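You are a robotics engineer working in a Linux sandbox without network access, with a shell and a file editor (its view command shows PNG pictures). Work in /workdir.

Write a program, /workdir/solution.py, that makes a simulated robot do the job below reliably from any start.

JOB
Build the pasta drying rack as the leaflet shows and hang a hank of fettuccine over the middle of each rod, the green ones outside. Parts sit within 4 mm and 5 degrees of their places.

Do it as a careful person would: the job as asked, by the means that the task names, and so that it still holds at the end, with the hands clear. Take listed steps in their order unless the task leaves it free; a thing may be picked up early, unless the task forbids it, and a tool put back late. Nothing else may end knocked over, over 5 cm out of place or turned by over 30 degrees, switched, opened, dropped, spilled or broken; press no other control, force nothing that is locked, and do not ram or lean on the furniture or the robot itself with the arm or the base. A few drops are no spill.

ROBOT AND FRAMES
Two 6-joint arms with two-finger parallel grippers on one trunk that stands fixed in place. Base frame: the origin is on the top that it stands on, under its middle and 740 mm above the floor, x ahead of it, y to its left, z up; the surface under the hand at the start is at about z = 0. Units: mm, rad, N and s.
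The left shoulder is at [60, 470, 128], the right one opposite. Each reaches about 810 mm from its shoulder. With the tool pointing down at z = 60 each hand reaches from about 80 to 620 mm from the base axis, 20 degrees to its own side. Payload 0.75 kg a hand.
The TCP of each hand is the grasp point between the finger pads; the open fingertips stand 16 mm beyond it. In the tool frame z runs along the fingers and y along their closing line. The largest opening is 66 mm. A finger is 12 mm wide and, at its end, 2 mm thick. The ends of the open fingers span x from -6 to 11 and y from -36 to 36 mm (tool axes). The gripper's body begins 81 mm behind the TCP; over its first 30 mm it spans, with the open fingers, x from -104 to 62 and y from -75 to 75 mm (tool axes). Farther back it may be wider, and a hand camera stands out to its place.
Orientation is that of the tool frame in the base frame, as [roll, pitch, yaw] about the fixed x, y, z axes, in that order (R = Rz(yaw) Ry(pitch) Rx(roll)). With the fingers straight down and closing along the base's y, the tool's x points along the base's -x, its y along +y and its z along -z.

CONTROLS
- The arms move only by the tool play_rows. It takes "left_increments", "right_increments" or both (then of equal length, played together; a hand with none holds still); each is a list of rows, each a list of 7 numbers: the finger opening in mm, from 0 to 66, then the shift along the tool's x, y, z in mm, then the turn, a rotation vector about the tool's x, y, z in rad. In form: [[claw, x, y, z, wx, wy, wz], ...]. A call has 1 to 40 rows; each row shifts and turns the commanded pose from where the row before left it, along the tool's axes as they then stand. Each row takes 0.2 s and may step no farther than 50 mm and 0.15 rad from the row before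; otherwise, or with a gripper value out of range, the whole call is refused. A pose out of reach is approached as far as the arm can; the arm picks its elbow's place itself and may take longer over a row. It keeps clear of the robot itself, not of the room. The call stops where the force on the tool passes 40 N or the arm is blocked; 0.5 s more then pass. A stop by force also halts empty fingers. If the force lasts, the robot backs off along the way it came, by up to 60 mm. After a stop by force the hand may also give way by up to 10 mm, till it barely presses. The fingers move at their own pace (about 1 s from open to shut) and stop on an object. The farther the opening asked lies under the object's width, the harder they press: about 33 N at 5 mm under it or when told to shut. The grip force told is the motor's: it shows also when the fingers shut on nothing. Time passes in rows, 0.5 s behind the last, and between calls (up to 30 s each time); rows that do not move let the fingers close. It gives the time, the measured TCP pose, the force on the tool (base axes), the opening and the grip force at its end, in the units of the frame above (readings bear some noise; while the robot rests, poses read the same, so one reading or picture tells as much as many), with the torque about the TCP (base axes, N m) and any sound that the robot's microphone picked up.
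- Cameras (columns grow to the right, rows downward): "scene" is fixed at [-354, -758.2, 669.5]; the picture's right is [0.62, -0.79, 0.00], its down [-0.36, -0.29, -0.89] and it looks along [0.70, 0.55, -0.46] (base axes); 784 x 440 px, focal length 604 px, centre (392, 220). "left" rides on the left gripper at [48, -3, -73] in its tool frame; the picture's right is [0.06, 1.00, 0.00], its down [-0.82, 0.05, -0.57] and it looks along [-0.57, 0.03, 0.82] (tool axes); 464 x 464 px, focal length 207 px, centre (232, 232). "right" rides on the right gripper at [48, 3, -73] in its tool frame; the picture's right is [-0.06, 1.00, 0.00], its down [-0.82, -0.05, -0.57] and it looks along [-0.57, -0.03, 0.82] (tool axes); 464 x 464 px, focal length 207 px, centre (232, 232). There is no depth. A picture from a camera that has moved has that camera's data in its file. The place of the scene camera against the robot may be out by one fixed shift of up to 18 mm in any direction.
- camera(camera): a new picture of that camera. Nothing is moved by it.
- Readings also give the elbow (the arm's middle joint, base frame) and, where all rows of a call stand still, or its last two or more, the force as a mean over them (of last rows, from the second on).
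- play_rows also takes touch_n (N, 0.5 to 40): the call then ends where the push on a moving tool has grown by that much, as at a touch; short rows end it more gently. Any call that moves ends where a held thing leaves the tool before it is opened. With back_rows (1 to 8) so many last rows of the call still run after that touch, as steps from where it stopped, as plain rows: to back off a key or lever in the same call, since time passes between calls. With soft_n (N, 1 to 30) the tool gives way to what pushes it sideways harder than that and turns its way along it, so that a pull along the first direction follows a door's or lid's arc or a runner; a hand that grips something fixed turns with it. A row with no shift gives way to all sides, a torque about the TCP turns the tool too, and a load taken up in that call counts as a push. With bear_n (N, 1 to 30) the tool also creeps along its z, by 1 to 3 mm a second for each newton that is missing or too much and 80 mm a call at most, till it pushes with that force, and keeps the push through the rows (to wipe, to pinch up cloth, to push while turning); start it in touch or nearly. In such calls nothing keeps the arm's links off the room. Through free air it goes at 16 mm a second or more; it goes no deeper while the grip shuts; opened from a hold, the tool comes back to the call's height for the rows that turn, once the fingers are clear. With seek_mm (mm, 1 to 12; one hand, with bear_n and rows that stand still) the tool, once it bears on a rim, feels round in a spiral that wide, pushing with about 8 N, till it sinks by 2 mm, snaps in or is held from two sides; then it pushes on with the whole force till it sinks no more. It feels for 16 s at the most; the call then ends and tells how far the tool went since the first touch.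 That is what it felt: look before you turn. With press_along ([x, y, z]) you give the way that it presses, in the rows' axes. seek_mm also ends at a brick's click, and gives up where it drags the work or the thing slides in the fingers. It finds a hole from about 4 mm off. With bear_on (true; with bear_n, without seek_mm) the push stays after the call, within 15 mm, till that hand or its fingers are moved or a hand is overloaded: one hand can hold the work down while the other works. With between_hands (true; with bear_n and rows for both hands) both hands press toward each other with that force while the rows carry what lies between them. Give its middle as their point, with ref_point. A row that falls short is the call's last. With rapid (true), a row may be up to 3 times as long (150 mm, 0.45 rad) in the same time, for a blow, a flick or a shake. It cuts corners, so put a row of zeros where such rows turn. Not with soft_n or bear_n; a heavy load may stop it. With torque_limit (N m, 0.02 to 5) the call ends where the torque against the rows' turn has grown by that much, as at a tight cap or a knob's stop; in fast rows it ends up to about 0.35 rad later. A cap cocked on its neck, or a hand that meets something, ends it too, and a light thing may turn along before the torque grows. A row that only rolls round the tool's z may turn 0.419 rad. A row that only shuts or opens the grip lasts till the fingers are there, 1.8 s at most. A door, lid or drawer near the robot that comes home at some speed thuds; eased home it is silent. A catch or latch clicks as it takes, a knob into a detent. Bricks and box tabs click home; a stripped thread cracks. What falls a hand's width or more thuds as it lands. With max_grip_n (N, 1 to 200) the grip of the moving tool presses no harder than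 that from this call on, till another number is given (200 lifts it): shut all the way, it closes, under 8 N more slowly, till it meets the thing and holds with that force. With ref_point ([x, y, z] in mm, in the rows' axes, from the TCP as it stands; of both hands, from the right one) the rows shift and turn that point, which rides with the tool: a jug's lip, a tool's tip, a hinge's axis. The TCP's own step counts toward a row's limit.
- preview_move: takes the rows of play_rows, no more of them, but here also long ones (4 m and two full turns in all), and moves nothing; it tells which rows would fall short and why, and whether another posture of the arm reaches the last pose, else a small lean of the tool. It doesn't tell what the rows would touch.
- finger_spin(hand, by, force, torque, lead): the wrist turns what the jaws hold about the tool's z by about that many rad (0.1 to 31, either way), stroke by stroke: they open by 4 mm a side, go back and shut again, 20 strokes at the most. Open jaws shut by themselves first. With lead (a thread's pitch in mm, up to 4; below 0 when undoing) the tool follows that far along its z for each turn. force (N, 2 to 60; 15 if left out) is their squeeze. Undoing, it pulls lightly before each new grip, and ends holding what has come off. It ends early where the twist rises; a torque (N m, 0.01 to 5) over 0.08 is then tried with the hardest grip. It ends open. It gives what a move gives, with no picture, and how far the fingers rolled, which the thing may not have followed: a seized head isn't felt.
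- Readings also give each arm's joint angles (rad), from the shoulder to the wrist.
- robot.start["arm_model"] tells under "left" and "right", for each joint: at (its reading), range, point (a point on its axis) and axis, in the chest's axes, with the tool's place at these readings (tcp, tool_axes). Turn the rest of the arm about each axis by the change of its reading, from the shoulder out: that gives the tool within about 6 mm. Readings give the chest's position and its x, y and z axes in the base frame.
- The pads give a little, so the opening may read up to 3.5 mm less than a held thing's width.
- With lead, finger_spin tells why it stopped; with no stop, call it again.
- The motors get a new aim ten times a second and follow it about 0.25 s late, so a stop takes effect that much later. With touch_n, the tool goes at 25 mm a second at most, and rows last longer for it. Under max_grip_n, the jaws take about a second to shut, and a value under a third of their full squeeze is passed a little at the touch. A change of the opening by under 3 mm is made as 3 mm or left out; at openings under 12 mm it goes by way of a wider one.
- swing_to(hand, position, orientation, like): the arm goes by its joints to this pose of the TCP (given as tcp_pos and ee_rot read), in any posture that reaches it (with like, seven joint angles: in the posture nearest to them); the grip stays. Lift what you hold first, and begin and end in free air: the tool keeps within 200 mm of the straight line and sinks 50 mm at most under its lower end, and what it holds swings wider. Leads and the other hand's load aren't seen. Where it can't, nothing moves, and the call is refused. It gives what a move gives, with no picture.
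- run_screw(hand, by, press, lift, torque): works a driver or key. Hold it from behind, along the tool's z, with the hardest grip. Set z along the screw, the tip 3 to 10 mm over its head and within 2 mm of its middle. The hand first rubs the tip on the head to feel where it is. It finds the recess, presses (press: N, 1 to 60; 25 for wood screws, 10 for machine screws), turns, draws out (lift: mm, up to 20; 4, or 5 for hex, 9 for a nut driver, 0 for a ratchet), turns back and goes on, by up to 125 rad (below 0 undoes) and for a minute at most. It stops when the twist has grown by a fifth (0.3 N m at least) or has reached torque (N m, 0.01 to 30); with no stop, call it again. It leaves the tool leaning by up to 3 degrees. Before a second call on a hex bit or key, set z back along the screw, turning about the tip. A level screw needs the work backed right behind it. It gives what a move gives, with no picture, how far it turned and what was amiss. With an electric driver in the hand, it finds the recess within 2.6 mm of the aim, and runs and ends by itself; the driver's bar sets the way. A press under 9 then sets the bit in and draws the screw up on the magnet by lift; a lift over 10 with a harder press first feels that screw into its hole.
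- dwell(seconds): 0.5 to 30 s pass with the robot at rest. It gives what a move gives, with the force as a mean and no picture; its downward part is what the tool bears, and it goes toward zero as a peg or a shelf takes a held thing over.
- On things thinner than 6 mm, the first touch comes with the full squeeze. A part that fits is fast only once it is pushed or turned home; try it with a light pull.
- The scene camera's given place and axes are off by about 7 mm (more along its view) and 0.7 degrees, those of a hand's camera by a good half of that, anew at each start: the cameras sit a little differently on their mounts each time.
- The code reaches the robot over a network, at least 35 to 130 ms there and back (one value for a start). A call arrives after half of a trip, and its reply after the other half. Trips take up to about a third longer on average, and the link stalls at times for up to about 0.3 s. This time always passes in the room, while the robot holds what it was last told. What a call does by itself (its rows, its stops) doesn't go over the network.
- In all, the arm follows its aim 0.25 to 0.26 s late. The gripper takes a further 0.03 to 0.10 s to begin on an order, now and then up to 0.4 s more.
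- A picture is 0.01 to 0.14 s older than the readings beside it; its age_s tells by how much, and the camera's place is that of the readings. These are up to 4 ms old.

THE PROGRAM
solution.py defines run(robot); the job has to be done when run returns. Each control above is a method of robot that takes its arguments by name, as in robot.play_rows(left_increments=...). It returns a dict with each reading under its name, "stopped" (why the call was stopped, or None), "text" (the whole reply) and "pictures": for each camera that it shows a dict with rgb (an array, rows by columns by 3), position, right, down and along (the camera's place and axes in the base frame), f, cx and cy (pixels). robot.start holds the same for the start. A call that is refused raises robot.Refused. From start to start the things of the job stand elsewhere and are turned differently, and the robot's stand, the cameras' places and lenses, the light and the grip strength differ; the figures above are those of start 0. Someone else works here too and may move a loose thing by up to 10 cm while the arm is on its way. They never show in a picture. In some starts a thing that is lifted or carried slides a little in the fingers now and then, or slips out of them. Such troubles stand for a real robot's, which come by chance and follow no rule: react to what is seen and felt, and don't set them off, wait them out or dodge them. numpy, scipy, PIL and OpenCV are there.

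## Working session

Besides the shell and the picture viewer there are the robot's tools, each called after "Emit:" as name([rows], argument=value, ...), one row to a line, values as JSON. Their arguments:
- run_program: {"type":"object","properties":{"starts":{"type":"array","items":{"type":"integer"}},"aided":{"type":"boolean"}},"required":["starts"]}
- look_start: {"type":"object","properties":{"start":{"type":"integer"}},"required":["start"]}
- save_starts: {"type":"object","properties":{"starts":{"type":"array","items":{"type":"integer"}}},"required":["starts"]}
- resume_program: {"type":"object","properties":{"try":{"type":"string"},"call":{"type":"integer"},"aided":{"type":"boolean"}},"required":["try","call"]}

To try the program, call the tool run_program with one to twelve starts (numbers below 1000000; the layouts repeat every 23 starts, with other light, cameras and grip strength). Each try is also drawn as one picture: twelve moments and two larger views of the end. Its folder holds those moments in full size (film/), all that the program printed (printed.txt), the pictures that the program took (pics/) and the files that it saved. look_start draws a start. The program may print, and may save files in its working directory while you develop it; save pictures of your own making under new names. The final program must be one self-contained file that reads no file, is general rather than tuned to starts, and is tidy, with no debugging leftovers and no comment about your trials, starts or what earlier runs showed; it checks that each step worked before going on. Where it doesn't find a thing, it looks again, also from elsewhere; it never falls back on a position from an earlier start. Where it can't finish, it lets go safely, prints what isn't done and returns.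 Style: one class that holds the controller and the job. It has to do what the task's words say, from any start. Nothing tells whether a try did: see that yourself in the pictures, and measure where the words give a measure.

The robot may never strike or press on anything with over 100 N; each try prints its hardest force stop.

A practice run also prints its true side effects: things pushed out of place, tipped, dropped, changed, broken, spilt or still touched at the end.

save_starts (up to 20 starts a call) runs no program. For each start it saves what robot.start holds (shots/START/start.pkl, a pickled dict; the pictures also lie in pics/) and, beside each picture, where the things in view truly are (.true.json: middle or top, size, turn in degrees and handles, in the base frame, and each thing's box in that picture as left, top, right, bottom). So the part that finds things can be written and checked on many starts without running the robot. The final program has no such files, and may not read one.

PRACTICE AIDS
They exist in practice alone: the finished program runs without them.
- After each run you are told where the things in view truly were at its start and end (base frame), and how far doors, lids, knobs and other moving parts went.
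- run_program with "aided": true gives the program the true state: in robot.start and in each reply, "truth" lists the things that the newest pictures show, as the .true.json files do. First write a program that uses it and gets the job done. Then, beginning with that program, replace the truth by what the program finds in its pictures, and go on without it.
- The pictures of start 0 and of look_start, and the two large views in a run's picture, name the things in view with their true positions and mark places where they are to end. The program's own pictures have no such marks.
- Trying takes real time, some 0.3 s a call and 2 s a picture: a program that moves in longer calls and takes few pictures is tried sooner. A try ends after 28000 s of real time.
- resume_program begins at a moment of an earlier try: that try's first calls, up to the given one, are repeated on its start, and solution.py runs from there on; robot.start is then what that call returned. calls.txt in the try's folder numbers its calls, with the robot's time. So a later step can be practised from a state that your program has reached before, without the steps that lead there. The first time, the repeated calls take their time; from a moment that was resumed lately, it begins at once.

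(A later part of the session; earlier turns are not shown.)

```bash
cd /workdir && cat src/c_xsearch.py
```

```text
# ---------------------------------------------------------------- searching

# Each colour as a line in the plane of (log red/green, log green/blue), along which light moves it.
TINTS = {"wood": [(0.07, 0.36), (0.33, 0.53), (0.55, 1.0)], "red": [(0.24, 0.17), (0.56, 0.55)],
         "yellow": [(0.02, 0.45), (0.18, 0.68), (0.42, 1.15)], "leaf": [(-0.15, 0.65), (0.02, 0.92)],
         "green": [(-0.2, 0.45), (-0.04, 0.15)], "blue": [(-0.3, -0.27), (-0.03, -0.04)],
         "white": [(0.02, 0.04), (0.12, 0.22)]}


def outline(tint, half, rests, flips=(np.eye(3),), middle=0.0):
    """What the search knows of a thing: its colour, the cuboid round it, the (turn, height) in which it can
    rest, and the turns that map the cuboid, but not the thing, onto itself."""
    half = np.array(half, float)
    points, along, faces = [], [], []
    for a, b, c in ((0, 1, 2), (1, 2, 0), (2, 0, 1)):
        count = int(np.clip(half[a] / 12, 1, 7))
        for t in (np.arange(count) + 0.5) / count * 2 - 1:
            for u, v in ((1, 1), (1, -1), (-1, 1), (-1, -1)):
                axis = np.eye(3)
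                points.append((t * axis[a] + u * axis[b] + v * axis[c]) * half)
                along.append(axis[a])
                faces.append([u * axis[b], v * axis[c]])
    inner = np.stack(np.meshgrid(*[np.linspace(-0.8, 0.8, int(np.clip(h / 20, 2, 5))) * h if h > 20 else [0]
                                   for h in half]), -1).reshape(-1, 3)
    return Record(tint=tint, half=half, rests=rests, flips=flips, points=np.array(points) + middle * Z,
                  along=np.array(along), faces=np.array(faces), inner=inner + middle * Z)


SURE = 0.97
LEVEL = np.eye(3)
HANK_RESTS = [(LEVEL, 55), (rot_x(np.pi / 2), 12), (rot_y(np.pi / 2), 25)]
OUTLINES = {
    "base": outline("pale", (125, 75, 12), [(LEVEL, 12)]),
    "rod tray": outline("green", (134, 124, 4.5), [(LEVEL, 11)], middle=-6.5),
    "pasta tray": outline("blue", (124, 124, 4.5), [(LEVEL, 12)], middle=-7.5),
    "leaflet": outline("white", (210, 0.5, 153), [(rot_x(-30 * DEG), 133)]),
    "post": outline("wood", (11, 11, 95), [(LEVEL, 97), (rot_x(np.pi / 2), 11)], (LEVEL, rot_x(np.pi))),
    "bar": outline("red", (12, 98, 13), [(LEVEL, 13), (rot_x(np.pi / 2), 98)],
                   [rot_y(a * np.pi / 2) for a in range(4)]),
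    "rod": outline("pale", (121, 5, 5), [(LEVEL, 9)]),
    "yellow hank": outline("yellow", (25, 10, 53), HANK_RESTS, (LEVEL, rot_x(np.pi))),
    "green hank": outline("leaf", (25, 10, 53), HANK_RESTS, (LEVEL, rot_x(np.pi)))}


def tint_map(view, tint):
    """How well each pixel has the tint. "Pale" is wood that is brighter than the table;
    it turns yellow where it is overexposed."""
    grid = np.stack(np.meshgrid(*[np.arange(-0.6, 1.6, 0.02)] * 2, indexing="ij"), -1)
    near = {name: np.exp(-norm(grid[:, :, None] - np.vstack([np.linspace(a, b, 12) for a, b in zip(line, line[1:])]),
                               axis=-1).min(-1) / 0.025) for name, line in TINTS.items()}
    level = np.log(cv2.GaussianBlur(view.image, (0, 0), 0.8) + 8)
    cell = np.clip(np.rint((0.6 - np.diff(level, axis=2)) / 0.02), 0, len(grid) - 1).astype(int)
    light = level[..., 1] - np.median(level[view.depth > 0, 1]) - 0.05

    def share(name):
        return (near[name] / (sum(near.values()) + np.exp(-8)))[cell[..., 0], cell[..., 1]]

    if tint == "pale":
        found = (share("wood") + share("yellow") * (view.image[..., 0] > 245)) * np.clip(light / 0.5, 0, 1)
    else:
        found = share(tint) * (np.clip(light / 0.2, 0, 1) if tint == "white" else 1)
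    return (found * (view.depth > 0)).astype(np.float32)


def corners_of(lo, hi):
    return np.stack(np.meshgrid(*zip(lo, hi)), -1).reshape(-1, 3)


def unexplained(view, solids):
    """Zero on the narrow boxes of the (boxes, pose) solids, and along the edges of the broad ones."""
    mask = np.ones(view.depth.shape, np.float32)
    for boxes, T in solids:
        for lo, hi in boxes:
            corners = apply(inverse(view.eye.pose) @ T, corners_of(lo, hi))
            if corners[:, 2].min() > 5:
                pixels = np.rint(project(view, corners)).astype(np.int32)
                cv2.polylines(mask, pixels[[(a, a | b) for a in range(8) for b in (1, 2, 4)], :], False, 0, 3)
                if np.median(hi - lo) < 55:
                    cv2.fillConvexPoly(mask, cv2.convexHull(pixels), 0)
    return mask


def clues(view, kind, solids, tint=None, faint=0.17):
    """The maps by which the search scores a view: the tint, its slopes and the edges that are not faint."""
    mask, tint = unexplained(view, solids), tint_map(view, tint or OUTLINES[kind].tint)
    rim = cv2.erode(mask * (view.depth > 0), np.ones((3, 3)))
    slopes = [cv2.Sobel(tint, -1, *order, scale=2.5 / 8) * rim for order in ((1, 0), (0, 1))]
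    edges = np.clip(view.maps[0].astype(np.float32) - faint, 0, 0.2) * 2.5 * rim
    scales = [Record(slopes=np.array([cv2.GaussianBlur(m, (0, 0), blur) * blur for m in slopes], np.float16),
                     edges=np.array([cv2.GaussianBlur(m, (0, 0), 0.8 * blur) * blur for m in edges], np.float16))
              for blur in (4.0, 1.5)]
    return Record(view=view, tint=cv2.GaussianBlur(tint * mask, (0, 0), 1.5), scales=scales,
                  weight=0.4 + 0.6 * mask, back=inverse(view.eye.pose))


def in_batches(score):
    """Has a function score many poses a few at a time, which bounds the memory that it takes."""
    def batched(kind, sights, poses, *more):
        return np.concatenate([score(kind, sights, poses[i:i + 1000], *more) for i in range(0, len(poses), 1000)])
    return batched


@in_batches
def tint_score(kind, sights, poses):
    """How much of a thing's inside has its tint, for each of many poses."""
    total, count = 0, 0.35 * len(OUTLINES[kind].inner)
    for sight in sights:
        M = (sight.back @ poses).astype(np.float32)
        points = OUTLINES[kind].inner.astype(np.float32) @ M[:, :3, :3].transpose(0, 2, 1) + M[:, None, :3, 3]
        seen = in_view(sight.view, points)
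        total = total + (seen * lookup(sight.view, sight.tint, project(sight.view, points))).sum(1)
        count = count + seen.sum(1)
    return total / count


@in_batches
def outline_score(kind, sights, poses, scale):
    """How well a thing's outline lies on edges that have its tint inside, for each of many poses."""
    form = OUTLINES[kind]
    total, count = 0, 0.25 * len(form.points)
    for sight in sights:
        view, maps, M = sight.view, sight.scales[scale], sight.back @ poses
        R, p = M[:, :3, :3].transpose(0, 2, 1), M[:, None, :3, 3]
        eye = -(p @ M[:, :3, :3])[:, 0]
        facing = np.einsum("nfi,ki->knf", form.faces, eye) > np.einsum("nfi,ni->nf", form.faces, form.points)
        k, n = np.nonzero(facing[..., 0] != facing[..., 1])
        points, along = (form.points @ R + p)[k, n], (form.along @ R)[k, n]
        seen = in_view(view, points)
        k, points, along = k[seen], points[seen], along[seen]
        pixels = project(view, points)
        normals = unit(project(view, points + along) - pixels)[:, ::-1] * [-1, 1]
        normals *= np.sign((normals * (project(view, p[k, 0]) - pixels)).sum(1))[:, None]
        inward = (lookup(view, maps.slopes, pixels, slice(None)).T * normals).sum(1)
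        evidence = 2 * lookup(view, maps.edges, pixels, direction_bins(normals)) + inward
        total = total + np.bincount(k, evidence, len(M))
        count = count + np.bincount(k, lookup(view, sight.weight, pixels), len(M))
    return total / count + 0.4 * tint_score(kind, sights, poses)


def motions(twists):
    T = np.tile(np.eye(4), (len(twists), 1, 1))
    T[:, :3, :3], T[:, :3, 3] = Rotation.from_rotvec(twists[:, 3:]).as_matrix(), twists[:, :3]
    return T


def heights_under(points, solids, ceiling, margin):
    """The height, at each point of the table, of the solids within the margin that stay under the ceiling."""
    tops = [apply(T, corners_of(lo - margin * (1 - abs(T[2, :3])), hi + margin * (1 - abs(T[2, :3]))))
            for boxes, T in solids for lo, hi in boxes]
    relief = np.zeros((1000, 1000), np.float32)
    for corners in sorted(tops, key=lambda corners: corners[:, 2].max()):
        if corners[:, 2].max() < ceiling:
            cv2.fillConvexPoly(relief, cv2.convexHull((corners[:, :2] / 2 + 500).astype(np.int32)), corners[:, 2].max())
    cells = np.clip(points / 2 + 500, 0, 999).astype(np.int16)
    return relief[cells[..., 1], cells[..., 0]]


def resting_poses(kind, rest, middle, reach, solids, random, count=60000):
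    """Random poses within `reach` of a place, in which a thing's long axis rests on the table and the solids."""
    turn, height = rest
    half = OUTLINES[kind].half
    at = np.c_[middle[:2] + random.uniform(-1, 1, (count, 2)) * reach, np.full(count, height)]
    poses = motions(np.c_[at, np.outer(random.uniform(-np.pi, np.pi, count), Z)]) @ pose(turn)
    axis, stations = poses[:, :3, half.argmax()], np.linspace(-1, 1, 12) * half.max()
    spine = at[:, None, :2] + axis[:, None, :2] * stations[:, None]
    under = np.vstack([heights_under(some, solids, ceiling, half.min() / 2)
                       for ceiling, some in zip((10, 45, 250), np.split(spine, 3))])
    lift, slope = np.zeros((2, count))
    for a, b in product(range(6), range(6, 12)):
        rise = (under[:, b] - under[:, a]) / (stations[b] - stations[a])
        there = under[:, a] - rise * stations[a]
        lift, slope = np.maximum(there, lift), np.where(there > lift, rise, slope)
    tilts = Rotation.from_rotvec(np.cross(axis, Z) * np.arctan(slope)[:, None]).as_matrix()
    poses[:, :3, :3] = tilts @ poses[:, :3, :3]
    poses[:, 2, 3] += lift
    return poses


def aslant(kind, poses, random):
    """The poses tilted and raised at random, as if the thing lay on something unknown."""
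    slant = random.random((len(poses), 1))
    tilt = random.normal(size=(len(poses), 3)) * [1, 1, 0] * slant * 20 / OUTLINES[kind].half.max()
    poses = poses.copy()
    poses[:, :3, :3] = Rotation.from_rotvec(tilt).as_matrix() @ poses[:, :3, :3]
    poses[:, 2, 3] += 40 * slant[:, 0] * random.random(len(poses))
    return poses


def leaders(kind, poses, scores, count):
    """The poses with the best scores, but only one for each place and direction."""
    poses = poses[np.argsort(-scores)]
    axis = poses[:, :3, OUTLINES[kind].half.argmax()]
    cells = np.c_[poses[:, :3, 3] // 25, np.rint(4 * axis * np.sign(axis[:, :1] + 1e-9))]
    return poses[np.sort(np.unique(cells, axis=0, return_index=True)[1])[:count]]


def climb(kind, sights, poses, normal, random, count=3):
    """Climbs from the most promising of the poses, if a plane's normal is given only by sliding and
    turning in that plane; gives the best few that differ."""
    half = OUTLINES[kind].half
    steps = np.r_[3 + 0.06 * half, np.minimum(6 / np.maximum(np.roll(half, 1), np.roll(half, 2)), 0.25)]
    poses = poses[np.argsort(-tint_score(kind, sights, poses) - 0.2 * random.random(len(poses)))[:10000]]
    scores = outline_score(kind, sights, poses, 0)
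    for stage in range(14):
        poses = leaders(kind, poses, scores, int(300 * 0.7 ** stage) + 50)
        size = (len(poses), 16, 6)
        twists = random.normal(size=size) * steps * 0.85 ** stage * (random.random(size) < 0.6)
        twists[:, 0] = 0
        if normal is not None:
            up = (normal @ poses[:, :3, :3])[:, None]
            twists[..., :3] -= up * (twists[..., :3] * up).sum(-1, keepdims=True)
            twists[..., 3:] = up * (twists[..., 3:] * up).sum(-1, keepdims=True)
        tries = poses[:, None] @ motions(twists.reshape(-1, 6)).reshape(-1, 16, 4, 4)
        scores = outline_score(kind, sights, tries.reshape(-1, 4, 4), int(stage > 6)).reshape(-1, 16)
        poses, scores = tries[np.arange(len(tries)), scores.argmax(1)], scores.max(1)
    found = []
    for T in poses[np.argsort(-scores)]:
        if all(norm(T[:3, 3] - U[:3, 3]) > 8 or abs(T[:3, half.argmax()] @ U[:3, half.argmax()]) < 0.98 for U in found):
            found.append(T)
    return found[:count]


def refine(kind, sights, T, solids):
    """Fits a thing's model to all the views at once, and tells how well they bear it out."""
    floor = np.diag(np.repeat([0.7, 0.01], 3) ** 2)
    for level in (3.0, 1.5, 0.6):
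        doubt = np.diag(np.repeat([level, level / 70], 3) ** 2)
        fits = [fit for s in sights if (fit := fit_edges(s.view, MODELS[kind], s.back @ T, doubt,
                                                        [(boxes, s.back @ U) for boxes, U in solids]))]
        information, evidence = np.linalg.inv(4 * doubt), np.zeros(6)
        for fit in fits:
            damping = np.linalg.inv(np.eye(6) + fit.information @ floor)
            information, evidence = information + damping @ fit.information, evidence + damping @ fit.evidence
        T = T @ motion(np.linalg.solve(information, evidence))
    quality = sum(fit.quality * fit.count for fit in fits) / (sum(fit.count for fit in fits) + 8)
    return Record(pose=T, quality=quality, support=sum((fit.agree - 0.55).sum() for fit in fits),
                  merit=quality + 0.4 * min(outline_score(kind, sights, T[None], 1)[0], 1))


def edge_score(kind, sights, T):
    """How well the edges of a thing's model lie on edges."""
    total = 0
    for sight in sights:
        points, along, _ = edge_samples(sight.view, MODELS[kind], sight.back @ T, spacing=3.0)
        pixels, normals, _ = pixel_frames(sight.view, sight.back @ T, points, along)
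        total += (lookup(sight.view, sight.view.maps[0], pixels, direction_bins(normals)) - 0.2).sum()
    return total


def slides(kind, T, step):
    """Poses along a thing's long axis."""
    return [T @ shift(by * np.eye(3)[OUTLINES[kind].half.argmax()]) for by in np.arange(-90, 91, step)]


def nearest_twin(kind, T, like):
    return min((T @ twin for twin in twins(kind)), key=lambda U: norm(twist_between(like, U)[3:]))


def search_between_pads(kind, view, solids, gripped, pads, random):
    """The best pose for a part that has slid and turned between the fingers' pads; the less far, the likelier."""
    def slid(twist):
        return pads @ motion(twist) @ inverse(pads) @ gripped

    def best_of(twists, count):
        return np.array(sorted(twists, key=lambda twist: -edge_score(kind, sights, slid(twist)))[:count])

    def merit(fit):
        twist = twist_between(pads, fit.pose @ inverse(gripped) @ pads)
        return fit.quality - 0.003 * norm(twist[:3]) - 0.004 * abs(twist[4]) / DEG

    sights, size = [clues(view, kind, [])], np.array([20, 0, 20, 0, 0.45, 0])
    near, far = best_of(random.normal(size=(300, 6)) * size / 4, 3), best_of(random.normal(size=(2500, 6)) * size, 12)
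    for scale in (0.2, 0.1):
        far = best_of(np.vstack([far, np.repeat(far, 40, 0) + random.normal(size=(480, 6)) * size * scale]), 12)
    fits = [refine(kind, sights, slid(twist), solids) for twist in (np.zeros(6), *near, *far)]
    turned = max(fits, key=lambda fit: fit.support)
    return max(fits + [refine(kind, sights, T, solids) for T in slides(kind, turned.pose, 5)], key=merit)


def search(kind, views, solids, last, reach, random, seated=()):
    """The best pose for a thing within `reach` of its last one. That one and the `seated` ones have the benefit
    of the doubt. A post that lies catches the light, and has to be told from the grain of the base."""
    form = OUTLINES[kind]
    upright = [clues(view, kind, solids) for view in views]
    lying = [clues(view, kind, solids, "pale", 0.3) for view in views] if kind == "post" else upright

    def verify(T, benefit):
        sights = upright if abs(T[2, 2]) > 0.7 else lying
        fit = max((refine(kind, sights, T @ pose(R), solids) for R in form.flips),
                  key=lambda fit: fit.support * (1 + 0.2 * fit.pose[2, 2]))
        fit.benefit = benefit
        fit.merit += benefit + (T is not last) * 0.4 * min(tint_score(kind, sights, fit.pose[None])[0] / 0.1 - 1, 0)
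        return fit

    likely, starts = [last, *seated], []
    for T in seated:
        along_seat = [T @ shift(by * X) for by in range(-60, 61, 4)]
        likely += sorted(along_seat, key=lambda U: -edge_score(kind, upright, U))[:3]
    for rest in form.rests if reach else ():
        poses = resting_poses(kind, rest, last[:3, 3], reach, solids if kind in FITS else [], random)
        starts += climb(kind, lying if rest[1] < 30 else upright, poses, Z, random, 8)
        if kind in FITS and rest[1] < 30:
            starts += climb(kind, lying, aslant(kind, poses, random), None, random, 8)
    best = max([verify(T, 0.1) for T in likely] + [verify(T, 0) for T in starts], key=lambda fit: fit.merit)
    slid = verify(max(slides(kind, best.pose, 1.5), key=lambda T: edge_score(kind, upright, T)), best.benefit)
    return slid if slid.merit > best.merit + 0.02 else best


def search_rack(members, views, solids, last, reach, random):
    """The best pose for the base when the rack hides it: by all the rack's members, each a kind and its pose."""
    def best_of(twists, count, score, *more):
        poses = last @ motions(twists)
        return twists[np.argsort(-sum(score(kind, sights[kind], poses @ U, *more) for kind, U in members))[:count]]

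    sights = {kind: [clues(view, kind, solids) for view in views] for kind in dict(members)}
    size = np.array([1, 1, 0, 0, 0, 0.005])
    twists = best_of(random.uniform(-reach, reach, (30000, 6)) * size, 4000, tint_score)
    for stage in range(8):
        best = best_of(twists, 40, outline_score, int(stage > 3))
        twists = np.vstack([best, np.repeat(best, 15, 0) + random.normal(size=(600, 6)) * size * 10 * 0.7 ** stage])
    T = last @ motion(best[0])
    rack = [(MODELS[kind].boxes, T @ U) for kind, U in members]
    fits = [refine(kind, sights[kind], T @ U, rack[:i] + rack[i + 1:]) for i, (kind, U) in enumerate(members)]
    return Record(pose=T, merit=np.median([fit.merit for fit in fits]))


def search_tray(kind, view, near, random):
    """The best pose for a tray in one view from a camera whose own pose is but roughly known,
    turned so that its parts fit best."""
    sights = [clues(view, kind, [])]
    part_sights = {name: [clues(view, name, [])] for name in dict(KITS[kind])}
    level, starts = resting_poses(kind, OUTLINES[kind].rests[0], near, 220, [], random), []
    for _ in range(3):
        starts += climb(kind, sights, shift(-10 * Z) @ aslant(kind, level, random), None, random, 2)
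    fits = [refine(kind, sights, T @ pose(rot_z(turn * np.pi / 2)), []) for T in starts for turn in range(4)]
    for fit in fits:
        fit.kind = kind
        fit.kit = np.mean([refine(name, part_sights[name], fit.pose @ shift(at), []).merit for name, at in KITS[kind]])
        fit.merit *= tilt_of(fit.pose) < 12 * DEG
    return max(fits, key=lambda fit: fit.merit + fit.kit)


def search_leaflet(views, solids, near, reach, random):
    """The best pose for the leaflet, which faces the robot. Lines in its print pass for edges,
    so its outline alone decides."""
    sights = [clues(view, "leaflet", solids) for view in views]
    poses = resting_poses("leaflet", OUTLINES["leaflet"].rests[0], near, reach + 100, [], random)
    best = climb("leaflet", sights, poses[poses[:, 0, 1] > 0.7], Z, random)[0]
    fit = refine("leaflet", sights, best, solids)
    fit.merit = fit.quality * outline_score("leaflet", sights, fit.pose[None], 0)[0] / 1.5
    return fit
```

```bash
cd /workdir && cat src/g_job.py
```

```text
    # ------------------------------------------------------------ picking up

    @staticmethod
    def confirm(part, least):
        """Makes sure that the last picture showed a part where it was expected."""
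        if part.lost or (part.quality is not None and part.quality < least - 0.08 * part.failures):
            part.lost = True
            part.searches %= 4
            part.failures += 1
            raise Trouble(f"the {part.kind} is not where it was")

    def pick(self, stance):
        hand, part, grip, lift = stance.hand, stance.part, stance.grip, stance.part.lift
        part.bad_grips.append((hand, grip))
        self.make_way(hand, stance.postures)
        hand.claw, hand.grip, hand.shifts = grip.opening, grip, 0
        self.go(hand, stance.postures[1])
        self.look(hand)
        self.confirm(part, 0.5)
        self.glide(hand, self.where(part) @ grip.tool @ shift(-22 * Z))
        self.look(hand)
        self.confirm(part, 0.5)
        self.settle(hand, self.where(part) @ grip.tool, 1.5)
        self.set_fingers(hand, 0.0, max_grip_n=FITS[part.kind].grip)
        if not self.grips(hand):
            part.lost = True
            raise Trouble(f"the fingers have missed the {part.kind}")
        part.origin = T = self.where(part)
        self.reset(part, T, spread(T, 1.2, 0.8, 2, 2), hand)
        self.glide(hand, shift(lift * Z) @ self.tool(hand), 12)
        part.bad_grips.pop()
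        self.look(hand)

    def fetch(self, seat):
        """Picks up a part for a seat, in a grip that suits the seat or else a stop on the way."""
        parts, solids = self.candidates(seat.kind)
        picks = self.picks(parts)
        places = self.places(self.choices(seat.kind), seat, solids)
        plan = self.cheapest(picks, places) or self.detour(picks, seat, solids)
        if plan is None:
            picks = self.picks(parts, makeshifts=True)
            plan = self.detour(picks, seat, solids) or self.any_stop(picks, seat.kind, solids)
        if plan is None:
            for part in parts:
                part.lost = True
            raise Trouble(f"no grip takes a {seat.kind} to its place")
        self.pick(plan.pick)

    # ------------------------------------------------------------ putting in place

    def aim(self, place, height):
        """The pose of a part on its way into its seat."""
        return over(place.seat.kind, self.seat_pose(place.seat), height, place.swing)

    def carry(self, hand, T, pace=14.0, free=True, points=None):
        """Glides with the load to pose T; gives how far its tips, or other points that matter more,
        are then from there, in the axes of T."""
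        points = FITS[hand.load.kind].tips if points is None else points
        hand.focus = points.mean(0)
        self.glide(hand, T @ inverse(hand.load.pose), pace, free)
        return apply(inverse(T) @ self.where(hand.load), points) - points

    def look_both(self, hand, watched):
        self.look(hand)
        if watched:
            self.look(self.other(hand))

    def bring(self, place):
        """Carries the part over its seat."""
        self.make_way(place.hand, place.postures)
        self.go(place.hand, place.postures[2])
        self.look(place.hand)
        for support in place.seat.supports:
            self.confirm(support.part, 0.6)

    def watch(self, place):
        """Turns the other hand's camera on a seat, for a hank across its rod; tells whether it has a view."""
        hand, other, fit, T = place.hand, self.other(place.hand), FITS[place.seat.kind], self.seat_pose(place.seat)
        if place.seat.kind.endswith("hank"):
            beside = T[:3, 0] * (1 if T[:3, 0] @ self.tool(hand)[:3, 2] > 0 else -1)
            targets = apply(T, np.array([60 * Z])) + 50 * beside
        else:
            mouth = apply(T, fit.tips) + fit.depth * Z
            targets, beside = np.vstack([mouth + 4 * Z, mouth + 30 * Z]), self.camera(hand)[:3, 3] - mouth[0]
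        q = self.viewpoint(other, targets, self.swept_balls(hand, place.postures, place.grip.opening), beside)
        other.claw = 66.0
        if q is None or not self.travel(other, q):
            return False
        self.look(other)
        return True

    def hover(self, place, T, watched):
        self.carry(place.hand, T)
        self.look_both(place.hand, watched)
        for support in place.seat.supports:
            self.confirm(support.part, 0.5)

    def enter_straight(self, place, watched, attempt):
        """Lines the part up just over its seat and lowers it; tells whether it has entered."""
        hand, fit = place.hand, FITS[place.seat.kind]
        aside = shift(self.random.normal(size=3) * [1, 1, 0] * fit.play * (attempt > 2))
        self.hover(place, self.aim(place, fit.depth + 12), watched)
        for height in (6, 4, 3, 2.5, 2):
            miss = self.carry(hand, aside @ self.aim(place, fit.depth + height))
            if norm(miss[:, :2], axis=1).max() < fit.play and height < 5:
                break
        return self.carry(hand, aside @ self.aim(place, fit.depth - 7), 6, free=False)[:, 2].max() < 3.3

    def enter_tilted(self, place, watched, attempt):
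        """A post fits too tightly to be aimed in. So it is tilted, set down with its low corner inside
        the hole, slid into the hole's corner and stood upright. Tells whether it has entered."""
        hand, fit = place.hand, FITS["post"]

        def tilted(way, angle, aside, height):
            foot = self.aim(place, fit.depth + height) @ shift(fit.tips[0] + aside * way)
            return foot @ motion(np.r_[0 * Z, np.cross(Z, way) * angle * DEG]) @ shift(-fit.tips[0])

        def effort(way):
            q = solve(hand.shoulder, tilted(way, 7, 0, 10) @ inverse(hand.load.pose))
            return np.inf if q is None else strain(q) + 0.3 * attempt * self.random.random()

        way = min((rot_z(turn * DEG)[:, 0] for turn in (45, 135, 225, 315)), key=effort)
        self.hover(place, tilted(way, 7, -3.5, 12), watched)
        for height in (7, 6, 5):
            if norm(self.carry(hand, tilted(way, 7, -3.5, height))[0, :2]) < 1.2:
                break
        for step in ((7, -3.5, -3), (7, 5, -4), (3, 4, -7)):
            self.carry(hand, tilted(way, *step), 6, free=False)
        return self.carry(hand, tilted(way, 0, 1.5, -9), 6, free=False)[0, 2] < 4.5

    def off_middle(self, place):
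        """How far along its rod, or along the rack, a held part is from its aim."""
        pivot = apply(self.where(place.hand.load), FITS[place.seat.kind].pivot)
        return abs(apply(inverse(self.seat_pose(place.seat)), pivot)[0])

    def centre(self, place, heights, tolerance):
        """Corrects a loose-fitting part's place along the rack, once at each height at the most."""
        for height in heights:
            self.carry(place.hand, self.aim(place, height), points=FITS[place.seat.kind].pivot[None])
            if self.off_middle(place) < tolerance:
                break

    def ease_home(self, place, start, watched, short=3.0):
        """Lowers a part that has entered its seat, centring a loose-fitting one by sight;
        tells whether it has come within `short` of its end."""
        hand, fit = place.hand, FITS[place.seat.kind]
        end, loose = place.grip.drop + fit.end, fit.play > 1
        for height in np.linspace(start, end + 4, int(start / 30) + 2)[1:]:
            self.carry(hand, self.aim(place, height), free=False)
        if loose:
            self.look_both(hand, watched)
            self.centre(place, end + np.array([3.5, 3, 2.5, 2]), 0.6)
        self.carry(hand, self.aim(place, end), 8, free=False)
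        self.jostle()
        self.look_both(hand, watched)
        above = apply(self.where(hand.load), fit.tips) - apply(self.aim(place, max(end, 0)), fit.tips)
        if above[:, 2].max() >= short:
            return False
        if loose and self.off_middle(place) > 1.2:
            self.centre(place, [end + 0.5] * 4, 0.8)
        return True

    def lower(self, place):
        """Lowers the part into its seat; where it lands beside the opening, it is lifted and lined up again.
        The other camera helps, with a rod only at the second try; tells whether it has.
        A rod that sticks in its notches a second time is left to sink by itself."""
        fit, watched, rod = FITS[place.seat.kind], False, place.seat.kind == "rod"
        enter = self.enter_tilted if place.seat.kind == "post" else self.enter_straight
        for attempt in range(6):
            if attempt == rod:
                watched = self.watch(place)
            short = 7 if rod and attempt else 3
            if enter(place, watched, attempt) and self.ease_home(place, fit.depth - 7, watched, short):
                return watched
            self.jostle()
        raise Trouble(f"the {place.seat.kind} does not go into its place")

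    def release(self, hand, T, ground):
        """Opens the hand, takes the part to rest at pose T, and backs off."""
        part = hand.load
        self.set_fingers(hand, hand.grip.opening)
        self.reset(part, T, spread(T, 2, 2, 1.5, 2), ground=ground)
        self.glide(hand, self.tool(hand) @ shift(-BACK_OFF * Z))

    def leave_seated(self, hand, seat, watched):
        part = hand.load
        self.release(hand, self.seat_pose(seat), self.base)
        self.lodge(part, seat, seat is self.target)
        self.jostle()
        self.look_both(hand, watched)
        self.confirm(part, 0.5)

    def insert(self, place):
        part = place.hand.load
        part.pose = part.pose @ inverse(place.twin)
        self.transform(part.slot, adjoint(place.twin), 0)
        self.bring(place)
        self.leave_seated(place.hand, place.seat, self.lower(place))

    def adjust(self, seat):
        """Grips a seated part that is off its place and slides it there, if a hand can reach it."""
        seat.part.lift = 4
        stance = min(self.picks([seat.part]), key=lambda stance: stance.cost + self.crowding(stance), default=None)
        if stance and np.isfinite(stance.crowding):
            self.target = seat
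            self.pick(stance)
            stance.seat, stance.swing = seat, np.zeros(2)
            watched = self.watch(stance)
            self.ease_home(stance, 6, watched)
            self.leave_seated(stance.hand, seat, watched)

    def set_down(self, place):
        hand = place.hand
        self.make_way(hand, place.postures)
        self.go(hand, place.postures[2])
        self.look(hand)
        for height in (12, 4, -2):
            self.carry(hand, shift(height * Z) @ place.pose, 10, free=height > 0)
        self.release(hand, place.pose, self.ground_at(place.pose))
        self.look(hand)

    def as_held(self, hand):
        """The stance in which a hand really holds its load."""
        grip = Record(**{**vars(hand.grip), "tool": inverse(hand.load.pose), "least": -1.5})
        return Record(hand=hand, grip=grip, pose=self.where(hand.load), cost=0, crowding=0)

    def deliver(self, hand, seat):
        """Takes a hand's load to its seat, or to a stop if the grip does not suit the seat."""
        held, solids = self.as_held(hand), self.solids(but=[hand.load])
        places = self.places([(hand, held.grip)], seat, solids)
        plan = self.cheapest([held], places) or self.detour([held], seat, solids)
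        if plan is None:
            self.put_aside(hand)
        elif plan.place.seat:
            self.insert(plan.place)
        else:
            self.set_down(plan.place)

    def put_aside(self, hand):
        """Sets a hand's load down on any free spot."""
        plan = self.any_stop([self.as_held(hand)], hand.load.kind, self.solids(but=[hand.load]))
        if plan is None:
            raise Trouble(f"there is no place to set the {hand.load.kind} down")
        self.set_down(plan.place)

    def let_down(self, hand):
        """Lowers a load that has no free spot onto whatever lies under it, and lets go."""
        gap, T = self.clearance_now(hand), self.tool(hand)
        while (q := solve(hand.shoulder, shift(-3 * Z) @ T)) is not None and gap(q) > 0:
            T = shift(-3 * Z) @ T
        self.glide(hand, T, 10, free=False)
        self.release(hand, self.where(hand.load), None)

    # ------------------------------------------------------------ checking and going on

    def error_of(self, seat):
        """How far a part is from its place, as seen from the base and from the parts under it.
        A degree counts as 0.65 mm."""
        goal, home, T = self.seat_pose(seat), self.base.pose @ seat.home, self.where(seat.part)
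        error = apply(inverse(goal), T[:3, 3])
        if FITS[seat.kind].play > 1:
            error[0] = abs(error[0]) + abs(apply(inverse(goal), home[:3, 3])[0])
        return max(norm(error), 0.65 * turn_between(seat.kind, goal, T) / DEG)

    def bears_part(self, seat):
        return any(other.part and support is seat for other in self.seats() for support in other.supports)

    def sits_well(self, seat):
        return self.error_of(seat) < (3.1 if self.bears_part(seat) else 2.6)

    def inspect(self, hand, seats):
        """Looks at seated parts from two sides, and has the first that sits badly put right."""
        views, middle = [], np.mean([self.seat_pose(seat)[:3, 3] for seat in seats], axis=0)
        for _ in range(2):
            self.overlook(hand, middle, 170, views, self.base.pose[:3, 0])
        for seat in seats:
            if self.sits_well(seat) or seat.redone == 3:
                seat.part.checked = True
                continue
            seat.redone += 1
            across = apply(inverse(self.seat_pose(seat)), self.where(seat.part)[:3, 3])[1:]
            slid = seat.kind == "rod" and norm(across) < 2 and seat.redone < 3
            if seat.kind.endswith("hank") or self.bears_part(seat) or slid:
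                self.adjust(seat)
            else:
                seat.part.seat = seat.part = None
            return

    def due_for_inspection(self):
        """The parts of the finished steps that are not yet checked, and with them all that may have slid since."""
        finished = sum(takewhile(lambda step: all(seat.part for seat in step), self.steps), [])
        if all(seat.part.checked for seat in finished):
            return []
        return [seat for seat in finished if not seat.part.checked or FITS[seat.kind].play > 1]

    def open_seats(self):
        """The seats that are left in the first step that isn't done."""
        return next(filter(None, ([seat for seat in step if seat.part is None] for step in self.steps)), [])

    def advance(self):
        """Does the next thing that the job needs; tells whether it is complete."""
        loaded = next((hand for hand in self.hands if hand.load), None)
        for part in self.parts:
            part.lost = part.lost or (part.doubts > (0 if part.kind == "leaflet" else 2) and not part.holder)
        lost = [part for part in self.parts
                if part.lost and part.searches < 4 and (not loaded or part is self.base or part.seat)]
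        seats, due = self.open_seats(), self.due_for_inspection()
        if lost:
            self.find(max(lost, key=lambda part: part.shape.girth))
        elif loaded and (loaded.shifts >= 3 or not any(seat is self.target for seat in seats)):
            self.put_aside(loaded)
        elif loaded:
            self.deliver(loaded, self.target)
            if self.target.part and not self.sits_well(self.target):
                self.inspect(loaded, [self.target])
        elif due:
            self.inspect(min(self.hands, key=lambda hand: norm(hand.shoulder - self.base.pose[:3, 3])), due)
        elif seats:
            if not any(seat is self.target for seat in seats):
                self.target = self.choose_seat(seats)
            self.fetch(self.target)
        return not (lost or loaded or due or seats)

    def note_fall(self, part):
        """Takes in that a part has slipped out of the fingers. Just over the place where it was
        picked up, it has most likely fallen back."""
        T, ground = self.where(part), None
        if norm((T - part.origin)[:2, 3]) < 25:
            T, ground = part.origin, self.ground_at(part.origin)
        self.reset(part, T, spread(T, 3, 3, 3, 3), ground=ground)
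        part.lost = True

    def recover(self):
        """After trouble: finds out what the hands still hold, and takes them out of the work."""
        self.floor = 0.0
        for hand in self.hands:
            if hand.load:
                self.read(self.robot.dwell(seconds=1.0))
                if not self.grips(hand):
                    self.note_fall(hand.load)
            if not hand.load and not hand.claw:
                self.set_fingers(hand, hand.grip.opening)
            self.withdraw(hand, self.tool(hand)[2, 3] + 40)
        self.jostle()

    def attempt(self, action, *arguments):
        """Runs a step and gives its result, or prints why it failed and gives None."""
        try:
            return action(*arguments) or False
        except (Trouble, self.robot.Refused, np.linalg.LinAlgError) as trouble:
            print(f"Trouble: {trouble}")
            return None

    def work(self):
        """Works through the steps for as long as there is headway."""
        most = 0
        while self.patience > 0:
            complete = self.attempt(self.advance)
            if complete:
                return
            if complete is None:
                self.attempt(self.recover)
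            filled = sum(seat.part is not None for seat in self.seats())
            most, self.patience = max(most, filled), PATIENCE if filled > most else self.patience - 1

    def free_hand(self, hand):
        """Has a hand set its load down safely, if it still holds one."""
        for action in (self.put_aside, self.put_aside, self.put_aside, self.let_down):
            if hand.load and self.attempt(action, hand) is None:
                self.attempt(self.recover)

    def report(self):
        """Prints what is not done, if anything."""
        left = [] if self.steps else ["the parts were not found, and nothing has been built"]
        for seat in self.seats():
            if seat.part is None:
                left.append(f"a {seat.kind} is not placed")
            elif seat.part.lost:
                left.append(f"a {seat.kind} is no longer seen in its place")
            elif self.error_of(seat) >= 4:
                left.append(f"a {seat.kind} is not quite in its place")
        print("Not done: " + "; ".join(left) + "." if left else "The rack is built and the pasta hangs on it.")

    def run(self):
        if any(self.attempt(self.survey, missing) is not None for missing in (2, 2, 3, 3)):
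            self.work()
        for hand in self.hands:
            self.free_hand(hand)
        for hand in self.hands:
            self.attempt(self.park, hand)
        self.report()
```

```bash
cd /workdir && cat src/f_plan.py src/e_find.py
```

```text
    # ------------------------------------------------------------ planning

    def lay_out_seats(self):
        """The leaflet's steps, each a list of seats: the places of its parts on the base."""
        def seat(kind, at, *supports):
            return Record(kind=kind, home=shift(at), supports=supports, part=None, redone=0)

        ground = Record(part=self.base)
        posts = [seat("post", (x, 0, 89), ground) for x in (-POST_X, POST_X)]
        bars = [seat("bar", (post.home[0, 3], 0, 170.5), post) for post in posts]
        rods = [seat("rod", (0, y, 177), *bars) for y in NOTCH_Y]
        self.steps = [posts, bars, rods] + [[seat(kind, (0, rod.home[1, 3], 131), rod) for rod in pair]
                                            for kind, pair in (("yellow hank", rods[1:3]), ("green hank", rods[::3]))]

    def seats(self):
        return [seat for step in self.steps for seat in step]

    def seat_pose(self, seat):
        """Where the part of a seat belongs, given where the parts under it are."""
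        home = self.base.pose @ seat.home
        if seat.kind == "post" or any(support.part is None for support in seat.supports):
            return home
        under = [self.where(support.part) for support in seat.supports]
        if seat.kind == "bar":
            return pose(home[:3, :3], apply(under[0], 81.5 * Z))
        if seat.kind == "rod":
            a, b = (apply(T, np.array([0, seat.home[1, 3], 6.7])) for T in under)
            T = level_pose((a + b) / 2, b - a)
        else:
            T = level_pose(under[0][:3, 3], under[0][:3, 0]) @ shift(-HANK_ARCH * Z)
        return T @ shift(X * apply(inverse(T), home[:3, 3])[0] / 2)

    def choices(self, kind, makeshifts=False):
        return [(hand, grip) for hand in self.hands for grip in GRASPS[kind] if makeshifts or not grip.makeshift]

    @staticmethod
    def stance(hand, grip, T, raised, solids, cost=0.0, **more):
        """A way to hold a part at pose T: the postures there, backed off and raised. None if out of reach."""
        tool, postures = T @ grip.tool, []
        for U in (tool, tool @ shift(-BACK_OFF * Z), raised @ grip.tool):
            postures.append(solve(hand.shoulder, U))
            if postures[-1] is None or np.abs(postures[-1] - postures[0]).max() > 0.9:
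                return None
        return Record(hand=hand, grip=grip, pose=T, postures=postures, solids=solids, crowding=None,
                      cost=cost + grip.cost / 2 + 2 * max(map(strain, postures)), **more)

    def crowding(self, stance):
        """A cost for how near a stance comes to other things."""
        if stance.crowding is None:
            there, back, up = stance.postures
            opened, shut = (self.clearance_test(stance.hand, width, stance.solids, alone=True)
                            for width in (stance.grip.opening, stance.grip.width))
            gap = opened(there)
            if gap > stance.grip.least:
                gap = min(gap, opened(0.6 * there + 0.4 * back), opened(back) - 3, shut((there + up) / 2), shut(up) - 3)
            stance.crowding = 4 * max(1 - gap / 12, 0) ** 2 if gap > stance.grip.least else np.inf
        return stance.crowding

    def picks(self, parts, makeshifts=False):
        found = []
        for part in parts:
            T, solids = self.where(part), self.solids(but=[part])
            for hand, grip in self.choices(part.kind, makeshifts):
                failed = sum(hand is h and grip is g for h, g in part.bad_grips)
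                if failed < 3:
                    raised, cost = shift(part.lift * Z) @ T, part.failures + 3 * failed
                    found.append(self.stance(hand, grip, T, raised, solids, cost, part=part))
        return list(filter(None, found))

    def places(self, choices, seat, solids):
        goal, fit, found = self.seat_pose(seat), FITS[seat.kind], []
        for twin, swing in product(twins(seat.kind), fit.swings):
            raised, cost = over(seat.kind, goal, fit.rise, swing) @ twin, np.abs(swing) @ [1.5, 12]
            ends = {drop: over(seat.kind, goal, drop, swing) @ twin for drop in {grip.drop for _, grip in choices}}
            found += [self.stance(hand, grip, ends[grip.drop], raised, solids, cost, seat=seat, twin=twin, swing=swing)
                      for hand, grip in choices if not grip.makeshift]
        return list(filter(None, found))

    def cheapest(self, picks, places):
        """The cheapest pair of a pick and a place that have the same hand and grip, or None."""
        by_choice, best = {}, None
        for place in places:
            by_choice.setdefault((place.hand.name, id(place.grip)), []).append(place)
        pairs = [Record(pick=pick, place=place,
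                        cost=pick.cost + place.cost + 0.3 * (1 - place.pose[2, :3] @ pick.pose[2, :3]))
                 for pick in picks for place in by_choice.get((pick.hand.name, id(pick.grip)), ())]
        for pair in sorted(pairs, key=lambda pair: pair.cost):
            if best and pair.cost >= best.cost:
                break
            for end in (pair.pick, pair.place):
                pair.cost += self.crowding(end) if np.isfinite(pair.cost) else 0
            if pair.cost < (best.cost if best else np.inf):
                best = pair
        return best

    def free_spots(self, kind, solids):
        """Random poses in which a part would rest clear of all else, on the table, the base or a tray."""
        balls = part_balls(MODELS[kind])
        rests = [(turn @ twin[:3, :3], height) for turn, height in OUTLINES[kind].rests
                 for twin in twins(kind) if not tilt_of(twin)]
        for _ in range(2500):
            turn, height = rests[self.random.integers(len(rests))]
            yaw, x, y = self.random.uniform((0, 130, -520), (2 * np.pi, 500, 420))
            T = pose(rot_z(yaw) @ turn, (x, y, height))
            ground = self.ground_at(T)
            T[2, 3] += (24 if ground is self.base else 4) if ground else 0
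            there = moved(shift(7 * Z) @ T, balls)
            if gap_to_solids(there, solids) > 5 and gap_between(there, TRUNK_BALLS) > 30:
                if not ground or self.lie_over(ground, there[:, :3]):
                    yield T

    def usable(self, stances):
        """The cheapest few stances of each sort that have room."""
        sorts = {}
        for s in sorted(stances, key=lambda s: s.cost):
            alike = sorts.setdefault((s.hand.name, s.grip.width, s.grip.depth), [])
            if len(alike) < 12 and np.isfinite(self.crowding(s)):
                alike.append(s)
        return sum(sorts.values(), [])

    def stances_at(self, T, rise, like, solids):
        """Stances at a stop, in the hands and grips of the stances `like`."""
        found = [self.stance(hand, grip, T, shift(rise * Z) @ T, solids, seat=None) for hand, grip in choices_of(like)]
        return list(filter(None, found))

    def detour(self, picks, seat, solids):
        """The first leg of a way to a seat on which the part is set down and taken anew, or None."""
        picks, places = self.usable(picks), self.usable(self.places(self.choices(seat.kind), seat, solids))
        others = [other for other in self.seats() if other.kind == seat.kind and not other.part and other is not seat]
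        stops = [(self.seat_pose(other), other) for other in others]
        stops += [(T, None) for T in self.free_spots(seat.kind, solids)]
        found = []
        for T, other in stops if picks and places else ():
            there = self.places(choices_of(picks), other, solids) if other else self.stances_at(T, LIFT, picks, solids)
            first, rise = self.cheapest(picks, there), FITS[seat.kind].rise if other else LIFT
            second = first and self.cheapest(self.stances_at(T, rise, places, solids), places)
            if second:
                first.cost += second.cost + 2 * (other is None and T[2, 3] > 50)
                found.append(first)
                if len(found) == 12:
                    break
        return min(found, key=lambda pair: pair.cost, default=None)

    def any_stop(self, picks, kind, solids):
        """A way to take a part to some free spot, or None."""
        picks = self.usable(picks)
        plans = (self.cheapest(picks, self.stances_at(T, LIFT, picks, solids)) for T in self.free_spots(kind, solids))
        return min(islice(filter(None, plans), 12), key=lambda pair: pair.cost, default=None)

    def candidates(self, kind):
        """The loose parts of a kind, and the solids that stay. A part that lies on the base goes first,
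        and then one that has strayed from its tray, before the growing rack gets in its way."""
        loose = [part for part in self.parts if part.kind == kind and not (part.seat or part.lost)]
        strays = [part for part in loose
                  if part.ground is self.base or (not part.ground and self.usable(self.picks([part], makeshifts=True)))]
        loose = sorted(strays, key=lambda part: not part.ground)[:1] or loose
        if not loose:
            for part in self.parts:
                if part.kind == kind:
                    part.searches %= 4
            raise Trouble(f"there is no {kind} left to take")
        return loose, self.solids(but=loose if len(loose) == 1 else ())

    def choose_seat(self, seats):
        """Of a step's open seats, the one that would get hardest to fill after the others,
        or else the one that keeps the rack best in balance."""
        if len(seats) == 1:
            return seats[0]
        kind = seats[0].kind
        parts, solids = self.candidates(kind)
        picks = [self.picks([part]) for part in parts]
        moment = sum(seat.home[1, 3] for seat in self.seats() if seat.part)

        def costs(seat, more):
            places = self.places(self.choices(kind), seat, solids + more)
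            return [plan.cost if (plan := self.cheapest(stances, places)) else 30 for stances in picks]

        def urgency(seat):
            others = [(MODELS[kind].boxes, self.seat_pose(other)) for other in seats if other is not seat]
            now = min(costs(seat, []))
            return np.mean(costs(seat, others)) - now + 30 * (now == 30) - abs(moment + seat.home[1, 3]) / 40

        return max(seats, key=urgency)

    def viewpoint(self, hand, targets, busy, beside):
        """A posture from which the hand's camera sees the target points, clear of the `busy`
        balls, and if it can at right angles to the direction `beside`."""
        middle, options, solids = np.mean(targets, axis=0), [], self.solids()
        for azimuth in np.arange(0, 360, 20) * DEG:
            aligned = abs(unit(beside[:2]) @ [np.cos(azimuth), np.sin(azimuth)])
            for lean, roll, reach in product((30, 45, 60, 75), range(4), (90, 130, 190, 270)):
                R = rot_z(azimuth) @ rot_y((180 - lean) * DEG) @ rot_z(roll * np.pi / 2)
                T = pose(R, middle) @ shift((-0.1 * reach, 0, -reach))
                q = solve(hand.shoulder, T)
                if q is not None:
                    cost = strain(q) + reach / 90 + abs(lean - 55) / 60 + 1.2 * aligned ** 2
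                    options.append((cost + 0.15 * norm(q - hand.reading), q, T))
        gap = self.clearance_test(hand, 66, solids, alone=True)
        for _, q, T in sorted(options, key=lambda option: option[0])[:400]:
            eye = (T @ hand.mount)[:3, 3]
            sight = np.vstack([beads(eye, target + 0.15 * (eye - target), 3) for target in targets])
            if (gap_between(self.swept_balls(hand, [q]), busy) > 30 and gap_between(sight, busy) > 3 and gap(q) > 25
                    and gap_to_solids(sight, solids) > 0):
                return q
        return None

    # ------------------------------------------------------------ finding things

    def overlook(self, hand, point, reach, views, beside=0 * Z):
        """Looks down on a point from about that far, from a side unlike those of the earlier
        views and at right angles to the direction `beside`, and adds the new view to them."""
        options, ranges = [], (1, 1.2, max(1.3, 280 / reach))
        for azimuth, lean, far in product(np.arange(0, 360, 15) * DEG, (5, 15, 25, 40), ranges):
            T = pose(rot_z(azimuth) @ rot_y((180 - lean) * DEG), point) @ shift(-reach * far * Z)
            q = solve(hand.shoulder, T)
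            if q is not None:
                side = unit((T @ hand.mount)[:3, 3] - point)
                alike = sum(np.exp(-(norm(side - unit(view.eye.pose[:3, 3] - point)) / 0.4) ** 2) for view in views)
                cost = strain(q) + abs(lean - 15) / 40 + 2 * far + 2 * alike - 2 * norm(np.cross(side, beside)[2])
                options.append((cost + 0.2 * self.random.random(), q))
        self.park(self.other(hand))
        hand.claw = 66.0
        gap = self.clearance_now(hand)
        clear = (q for _, q in sorted(options, key=lambda option: option[0]) if gap(q) > 22)
        if not any(self.travel(hand, q) for q in islice(clear, 4)):
            raise Trouble(f"the {hand.name} camera cannot get a view")
        views.append(self.look(hand, calibrate=True))

    def sight(self, hand, part, T, view):
        """Takes in that the hand's last view shows a part at what the estimate takes for pose T."""
        information = np.diag(np.repeat([5, 1.6 * DEG], 3) ** -2.0)
        fit = Record(information=information, evidence=information @ twist_between(self.where(part), T))
        self.update(self.sight_jacobian(hand, part), fit, np.zeros((6, 6)))
        part.lost, part.finder = False, hand
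        self.measure_all(view, hand, [part])

    def add_level_part(self, kind, T):
        """Adds a thing that stands on the table, somewhere about pose T."""
        turn, height = OUTLINES[kind].rests[0]
        T = level_pose([*T[:2, 3], height], T[:3, 0] * [1, 1, 0]) @ pose(turn)
        return self.add_part(kind, T, spread(T, 60, 0.4, 0.1, 15))

    @staticmethod
    def lie_over(ground, points):
        return (np.abs(apply(inverse(ground.pose), points)[..., :2]) < OUTLINES[ground.kind].half[:2]).all()

    def ground_at(self, T):
        """The base or tray that a part at pose T lies on, if any."""
        for part in self.parts:
            if part.kind in GROUNDS and not part.lost and self.lie_over(part, T[:3, 3]):
                return part
        return None

    def vacancies(self, part):
        """The seats that a part may have fallen into; a hank may land on any rod."""
        return [seat for seat in self.seats()
                if seat.kind.split()[-1] == part.kind.split()[-1] and (seat.part is None or seat.part is part)
                and all(support.part for support in seat.supports)]

    def seat_holding(self, part, T):
        """The seat that holds a part at pose T, if any."""
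        for seat in self.vacancies(part):
            goal = self.seat_pose(seat)
            aside = apply(inverse(goal), T[:3, 3]) / [60 if part.kind.endswith("hank") else 8, 8, 8]
            if norm(aside) < 1 and turn_between(part.kind, goal, nearest_twin(part.kind, T, goal)) < 10 * DEG:
                return seat
        return None

    def recognise(self, part, views, reach, least=SURE):
        """Searches the views for a part, and starts its estimate anew where it is found."""
        last = self.where(part)
        part.lost = True
        known = [(BOARD if other is self.base else other.shape.boxes, self.where(other))
                 for other in self.parts if not other.lost and other.ground is not part]
        members = [(other.kind, other.pose) for other in self.parts if other.seat and part is self.base]
        if members:
            found = search_rack([("base", np.eye(4)), *members], views, known, last, reach, self.random)
        elif part.kind == "leaflet":
            found = search_leaflet(views, known, last[:3, 3], reach, self.random)
        else:
            seated = [self.seat_pose(seat) for seat in self.vacancies(part)]
            found = search(part.kind, views, known, last, reach, self.random, seated)
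        if found.merit < least:
            return False
        T = nearest_twin(part.kind, found.pose, last)
        T = level_pose(T[:3, 3], T[:3, 0]) if part.kind == "rod" else T
        part.lost, part.doubts, seat = False, 0, self.seat_holding(part, T)
        if norm(T[:3, 3] - last[:3, 3]) < 4 and turn_between(part.kind, last, T) < 4 * DEG and seat is part.seat:
            return True
        part.bad_grips = []
        if part.kind not in FITS:
            T = level_pose([*T[:2, 3], last[2, 3]], T[:3, 0] * [1, 1, 0]) @ pose(OUTLINES[part.kind].rests[0][0])
            self.reset(part, T, spread(T, 5, 0.4, 0.1, 2))
        elif seat:
            T = nearest_twin(part.kind, T, self.seat_pose(seat))
            self.reset(part, T, spread(T, 3, 2, 2, 2), ground=self.base)
            self.lodge(part, seat, seat.kind == part.kind)
        else:
            self.reset(part, T, spread(T, 3, 3, 3, 3), ground=self.ground_at(T))
        return True

    def find(self, part):
        """Looks for a lost part round its last place from several sides, farther each time."""
        last, ground, seat, small = self.where(part), part.ground, part.seat, part.kind in FITS
        place = last[:3, 3].copy()
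        hands = sorted((hand for hand in self.hands if not hand.load), key=lambda hand: norm(hand.shoulder - place))
        hand, views = hands[-(part.searches == 2)], []
        part.searches += 1
        height = 2 * max(height for _, height in OUTLINES[part.kind].rests) if small and not self.base.lost else 200
        for either in self.hands:
            self.withdraw(either, height + 50)
        self.floor = height
        heights = [self.where(other)[2, 3] for other in self.parts if other.seat and part is self.base]
        place[2] = place[2] if seat else 0.6 * max(heights, default=0)
        for _ in range(3):
            self.overlook(hand, place, 290, views)
        if ground and not ground.lost and ground.doubts > 2:
            raise Trouble(f"the {ground.kind} is not where it was")
        if self.recognise(part, views, 60 + 70 * part.searches, SURE - 0.07 * small) and small:
            self.check_find(hand, part, views, last, ground, seat)
        self.floor = 0.0
        if part.lost:
            raise Trouble(f"a {part.kind} is not to be seen")
        part.searches, riders = 0, [other for other in self.parts if other.ground is part and not other.searches]
        for rider in riders:
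            rider.lost, rider.doubts = False, 0
        self.measure_all(views[-1], hand, [part, *riders])

    def check_find(self, hand, part, views, last, ground, seat):
        """Looks from nearer by at what has been taken for a part. Till that bears it out,
        the part may still be at its last pose, on its ground and in its seat."""
        fences, sure = self.fences, False
        try:
            self.fences = fences + ([(part.shape.boxes, last)] if ground else [])
            for _ in range(2):
                self.overlook(hand, self.where(part)[:3, 3], 170, views)
            sure = self.recognise(part, views[-3:], 15, SURE + 0.06)
        finally:
            self.fences = fences
            if not sure:
                self.reset(part, last, self.leeway(part), ground=ground)
                part.lost = True
                if seat:
                    self.lodge(part, seat, True)

    def survey_tray(self, hand, missing):
        """Finds the tray on a hand's side, and which of its parts lie in their places; so many may be missing."""
        place, views = np.array([330, 0.6 * hand.shoulder[1], 0]), []
        kinds = [kind for kind in KITS if all(part.kind != kind for part in self.parts)]
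        for least in np.linspace(0.95, 0.7, 6):
            self.overlook(hand, place, 300, views)
            fits = [search_tray(kind, views[-1], place, self.random) for kind in kinds]
            found = max(fits, key=lambda fit: fit.merit + fit.kit)
            if found.merit > SURE:
                aimed, place = place, found.pose[:3, 3] * [1, 1, 0]
                if found.kit > least and norm(place - aimed) < 50:
                    break
        else:
            raise Trouble(f"no tray is to be seen on the {hand.name}")
        tray, views = self.add_level_part(found.kind, found.pose), views[-1:]
        self.sight(hand, tray, found.pose, views[0])
        kit = [self.add_part(kind, tray.pose @ shift(at), spread(tray.pose, 1.5, 0.5, 0.7, 1), tray)
               for kind, at in KITS[tray.kind]]
        self.measure_all(views[0], hand, kit)
        for _ in range(3):
            self.overlook(hand, tray.pose[:3, 3], 290, views)
        unseen = sum(not self.recognise(part, views[1:], 0) for part in kit)
        if unseen > missing or not self.recognise(tray, views[1:], 0):
            raise Trouble(f"the pictures of the {tray.kind} do not agree")
        return tray, views[1:]

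    def survey_base(self, hand, place):
        """Finds the base with one hand's camera; the second hand thereby learns the first one's frame."""
        views = []
        if self.base:
            self.base.lost = True
        for count in range(1, 8):
            self.overlook(hand, place, 290, views)
            if count >= 3:
                known = [(part.shape.boxes, self.where(part)) for part in self.parts if not part.lost]
                near = self.base.pose if self.base else shift(place)
                found = search("base", views[-3:], known, near, 200, self.random)
                if found.merit - found.benefit > SURE:
                    self.base = self.base or self.add_level_part("base", found.pose)
                    return self.sight(hand, self.base, nearest_twin("base", found.pose, self.base.pose), views[-1])
        raise Trouble("the base is not to be seen")

    def survey(self, missing):
        """Finds the trays with their parts, the leaflet and the base."""
        self.clear_estimate()
        for hand in self.hands:
            self.look(hand, calibrate=True)
        fences, places = list(WALLS), []
        for hand in self.hands:
            tray, views = self.survey_tray(hand, missing)
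            places.append(tray.pose[:3, 3])
            fences.append(fence((150, 900), tray.pose[1, 3] + np.sign(hand.shoulder[1]) * np.array([280, 900]), 70))
            if tray.kind == "pasta tray":
                leaflet = self.add_level_part("leaflet", pose(rot_z(-np.pi / 2), places[-1] + 250 * X))
                if self.recognise(leaflet, views, 130):
                    self.loosen(leaflet, spread(leaflet.pose, 20, 0, 0, 3))
                    self.sight(hand, leaflet, leaflet.pose, views[-1])
        for hand in self.hands[::-1]:
            self.survey_base(hand, self.base.pose[:3, 3] if self.base else np.mean(places, axis=0))
        self.floor, self.fences = 0.0, fences
        self.lay_out_seats()
```

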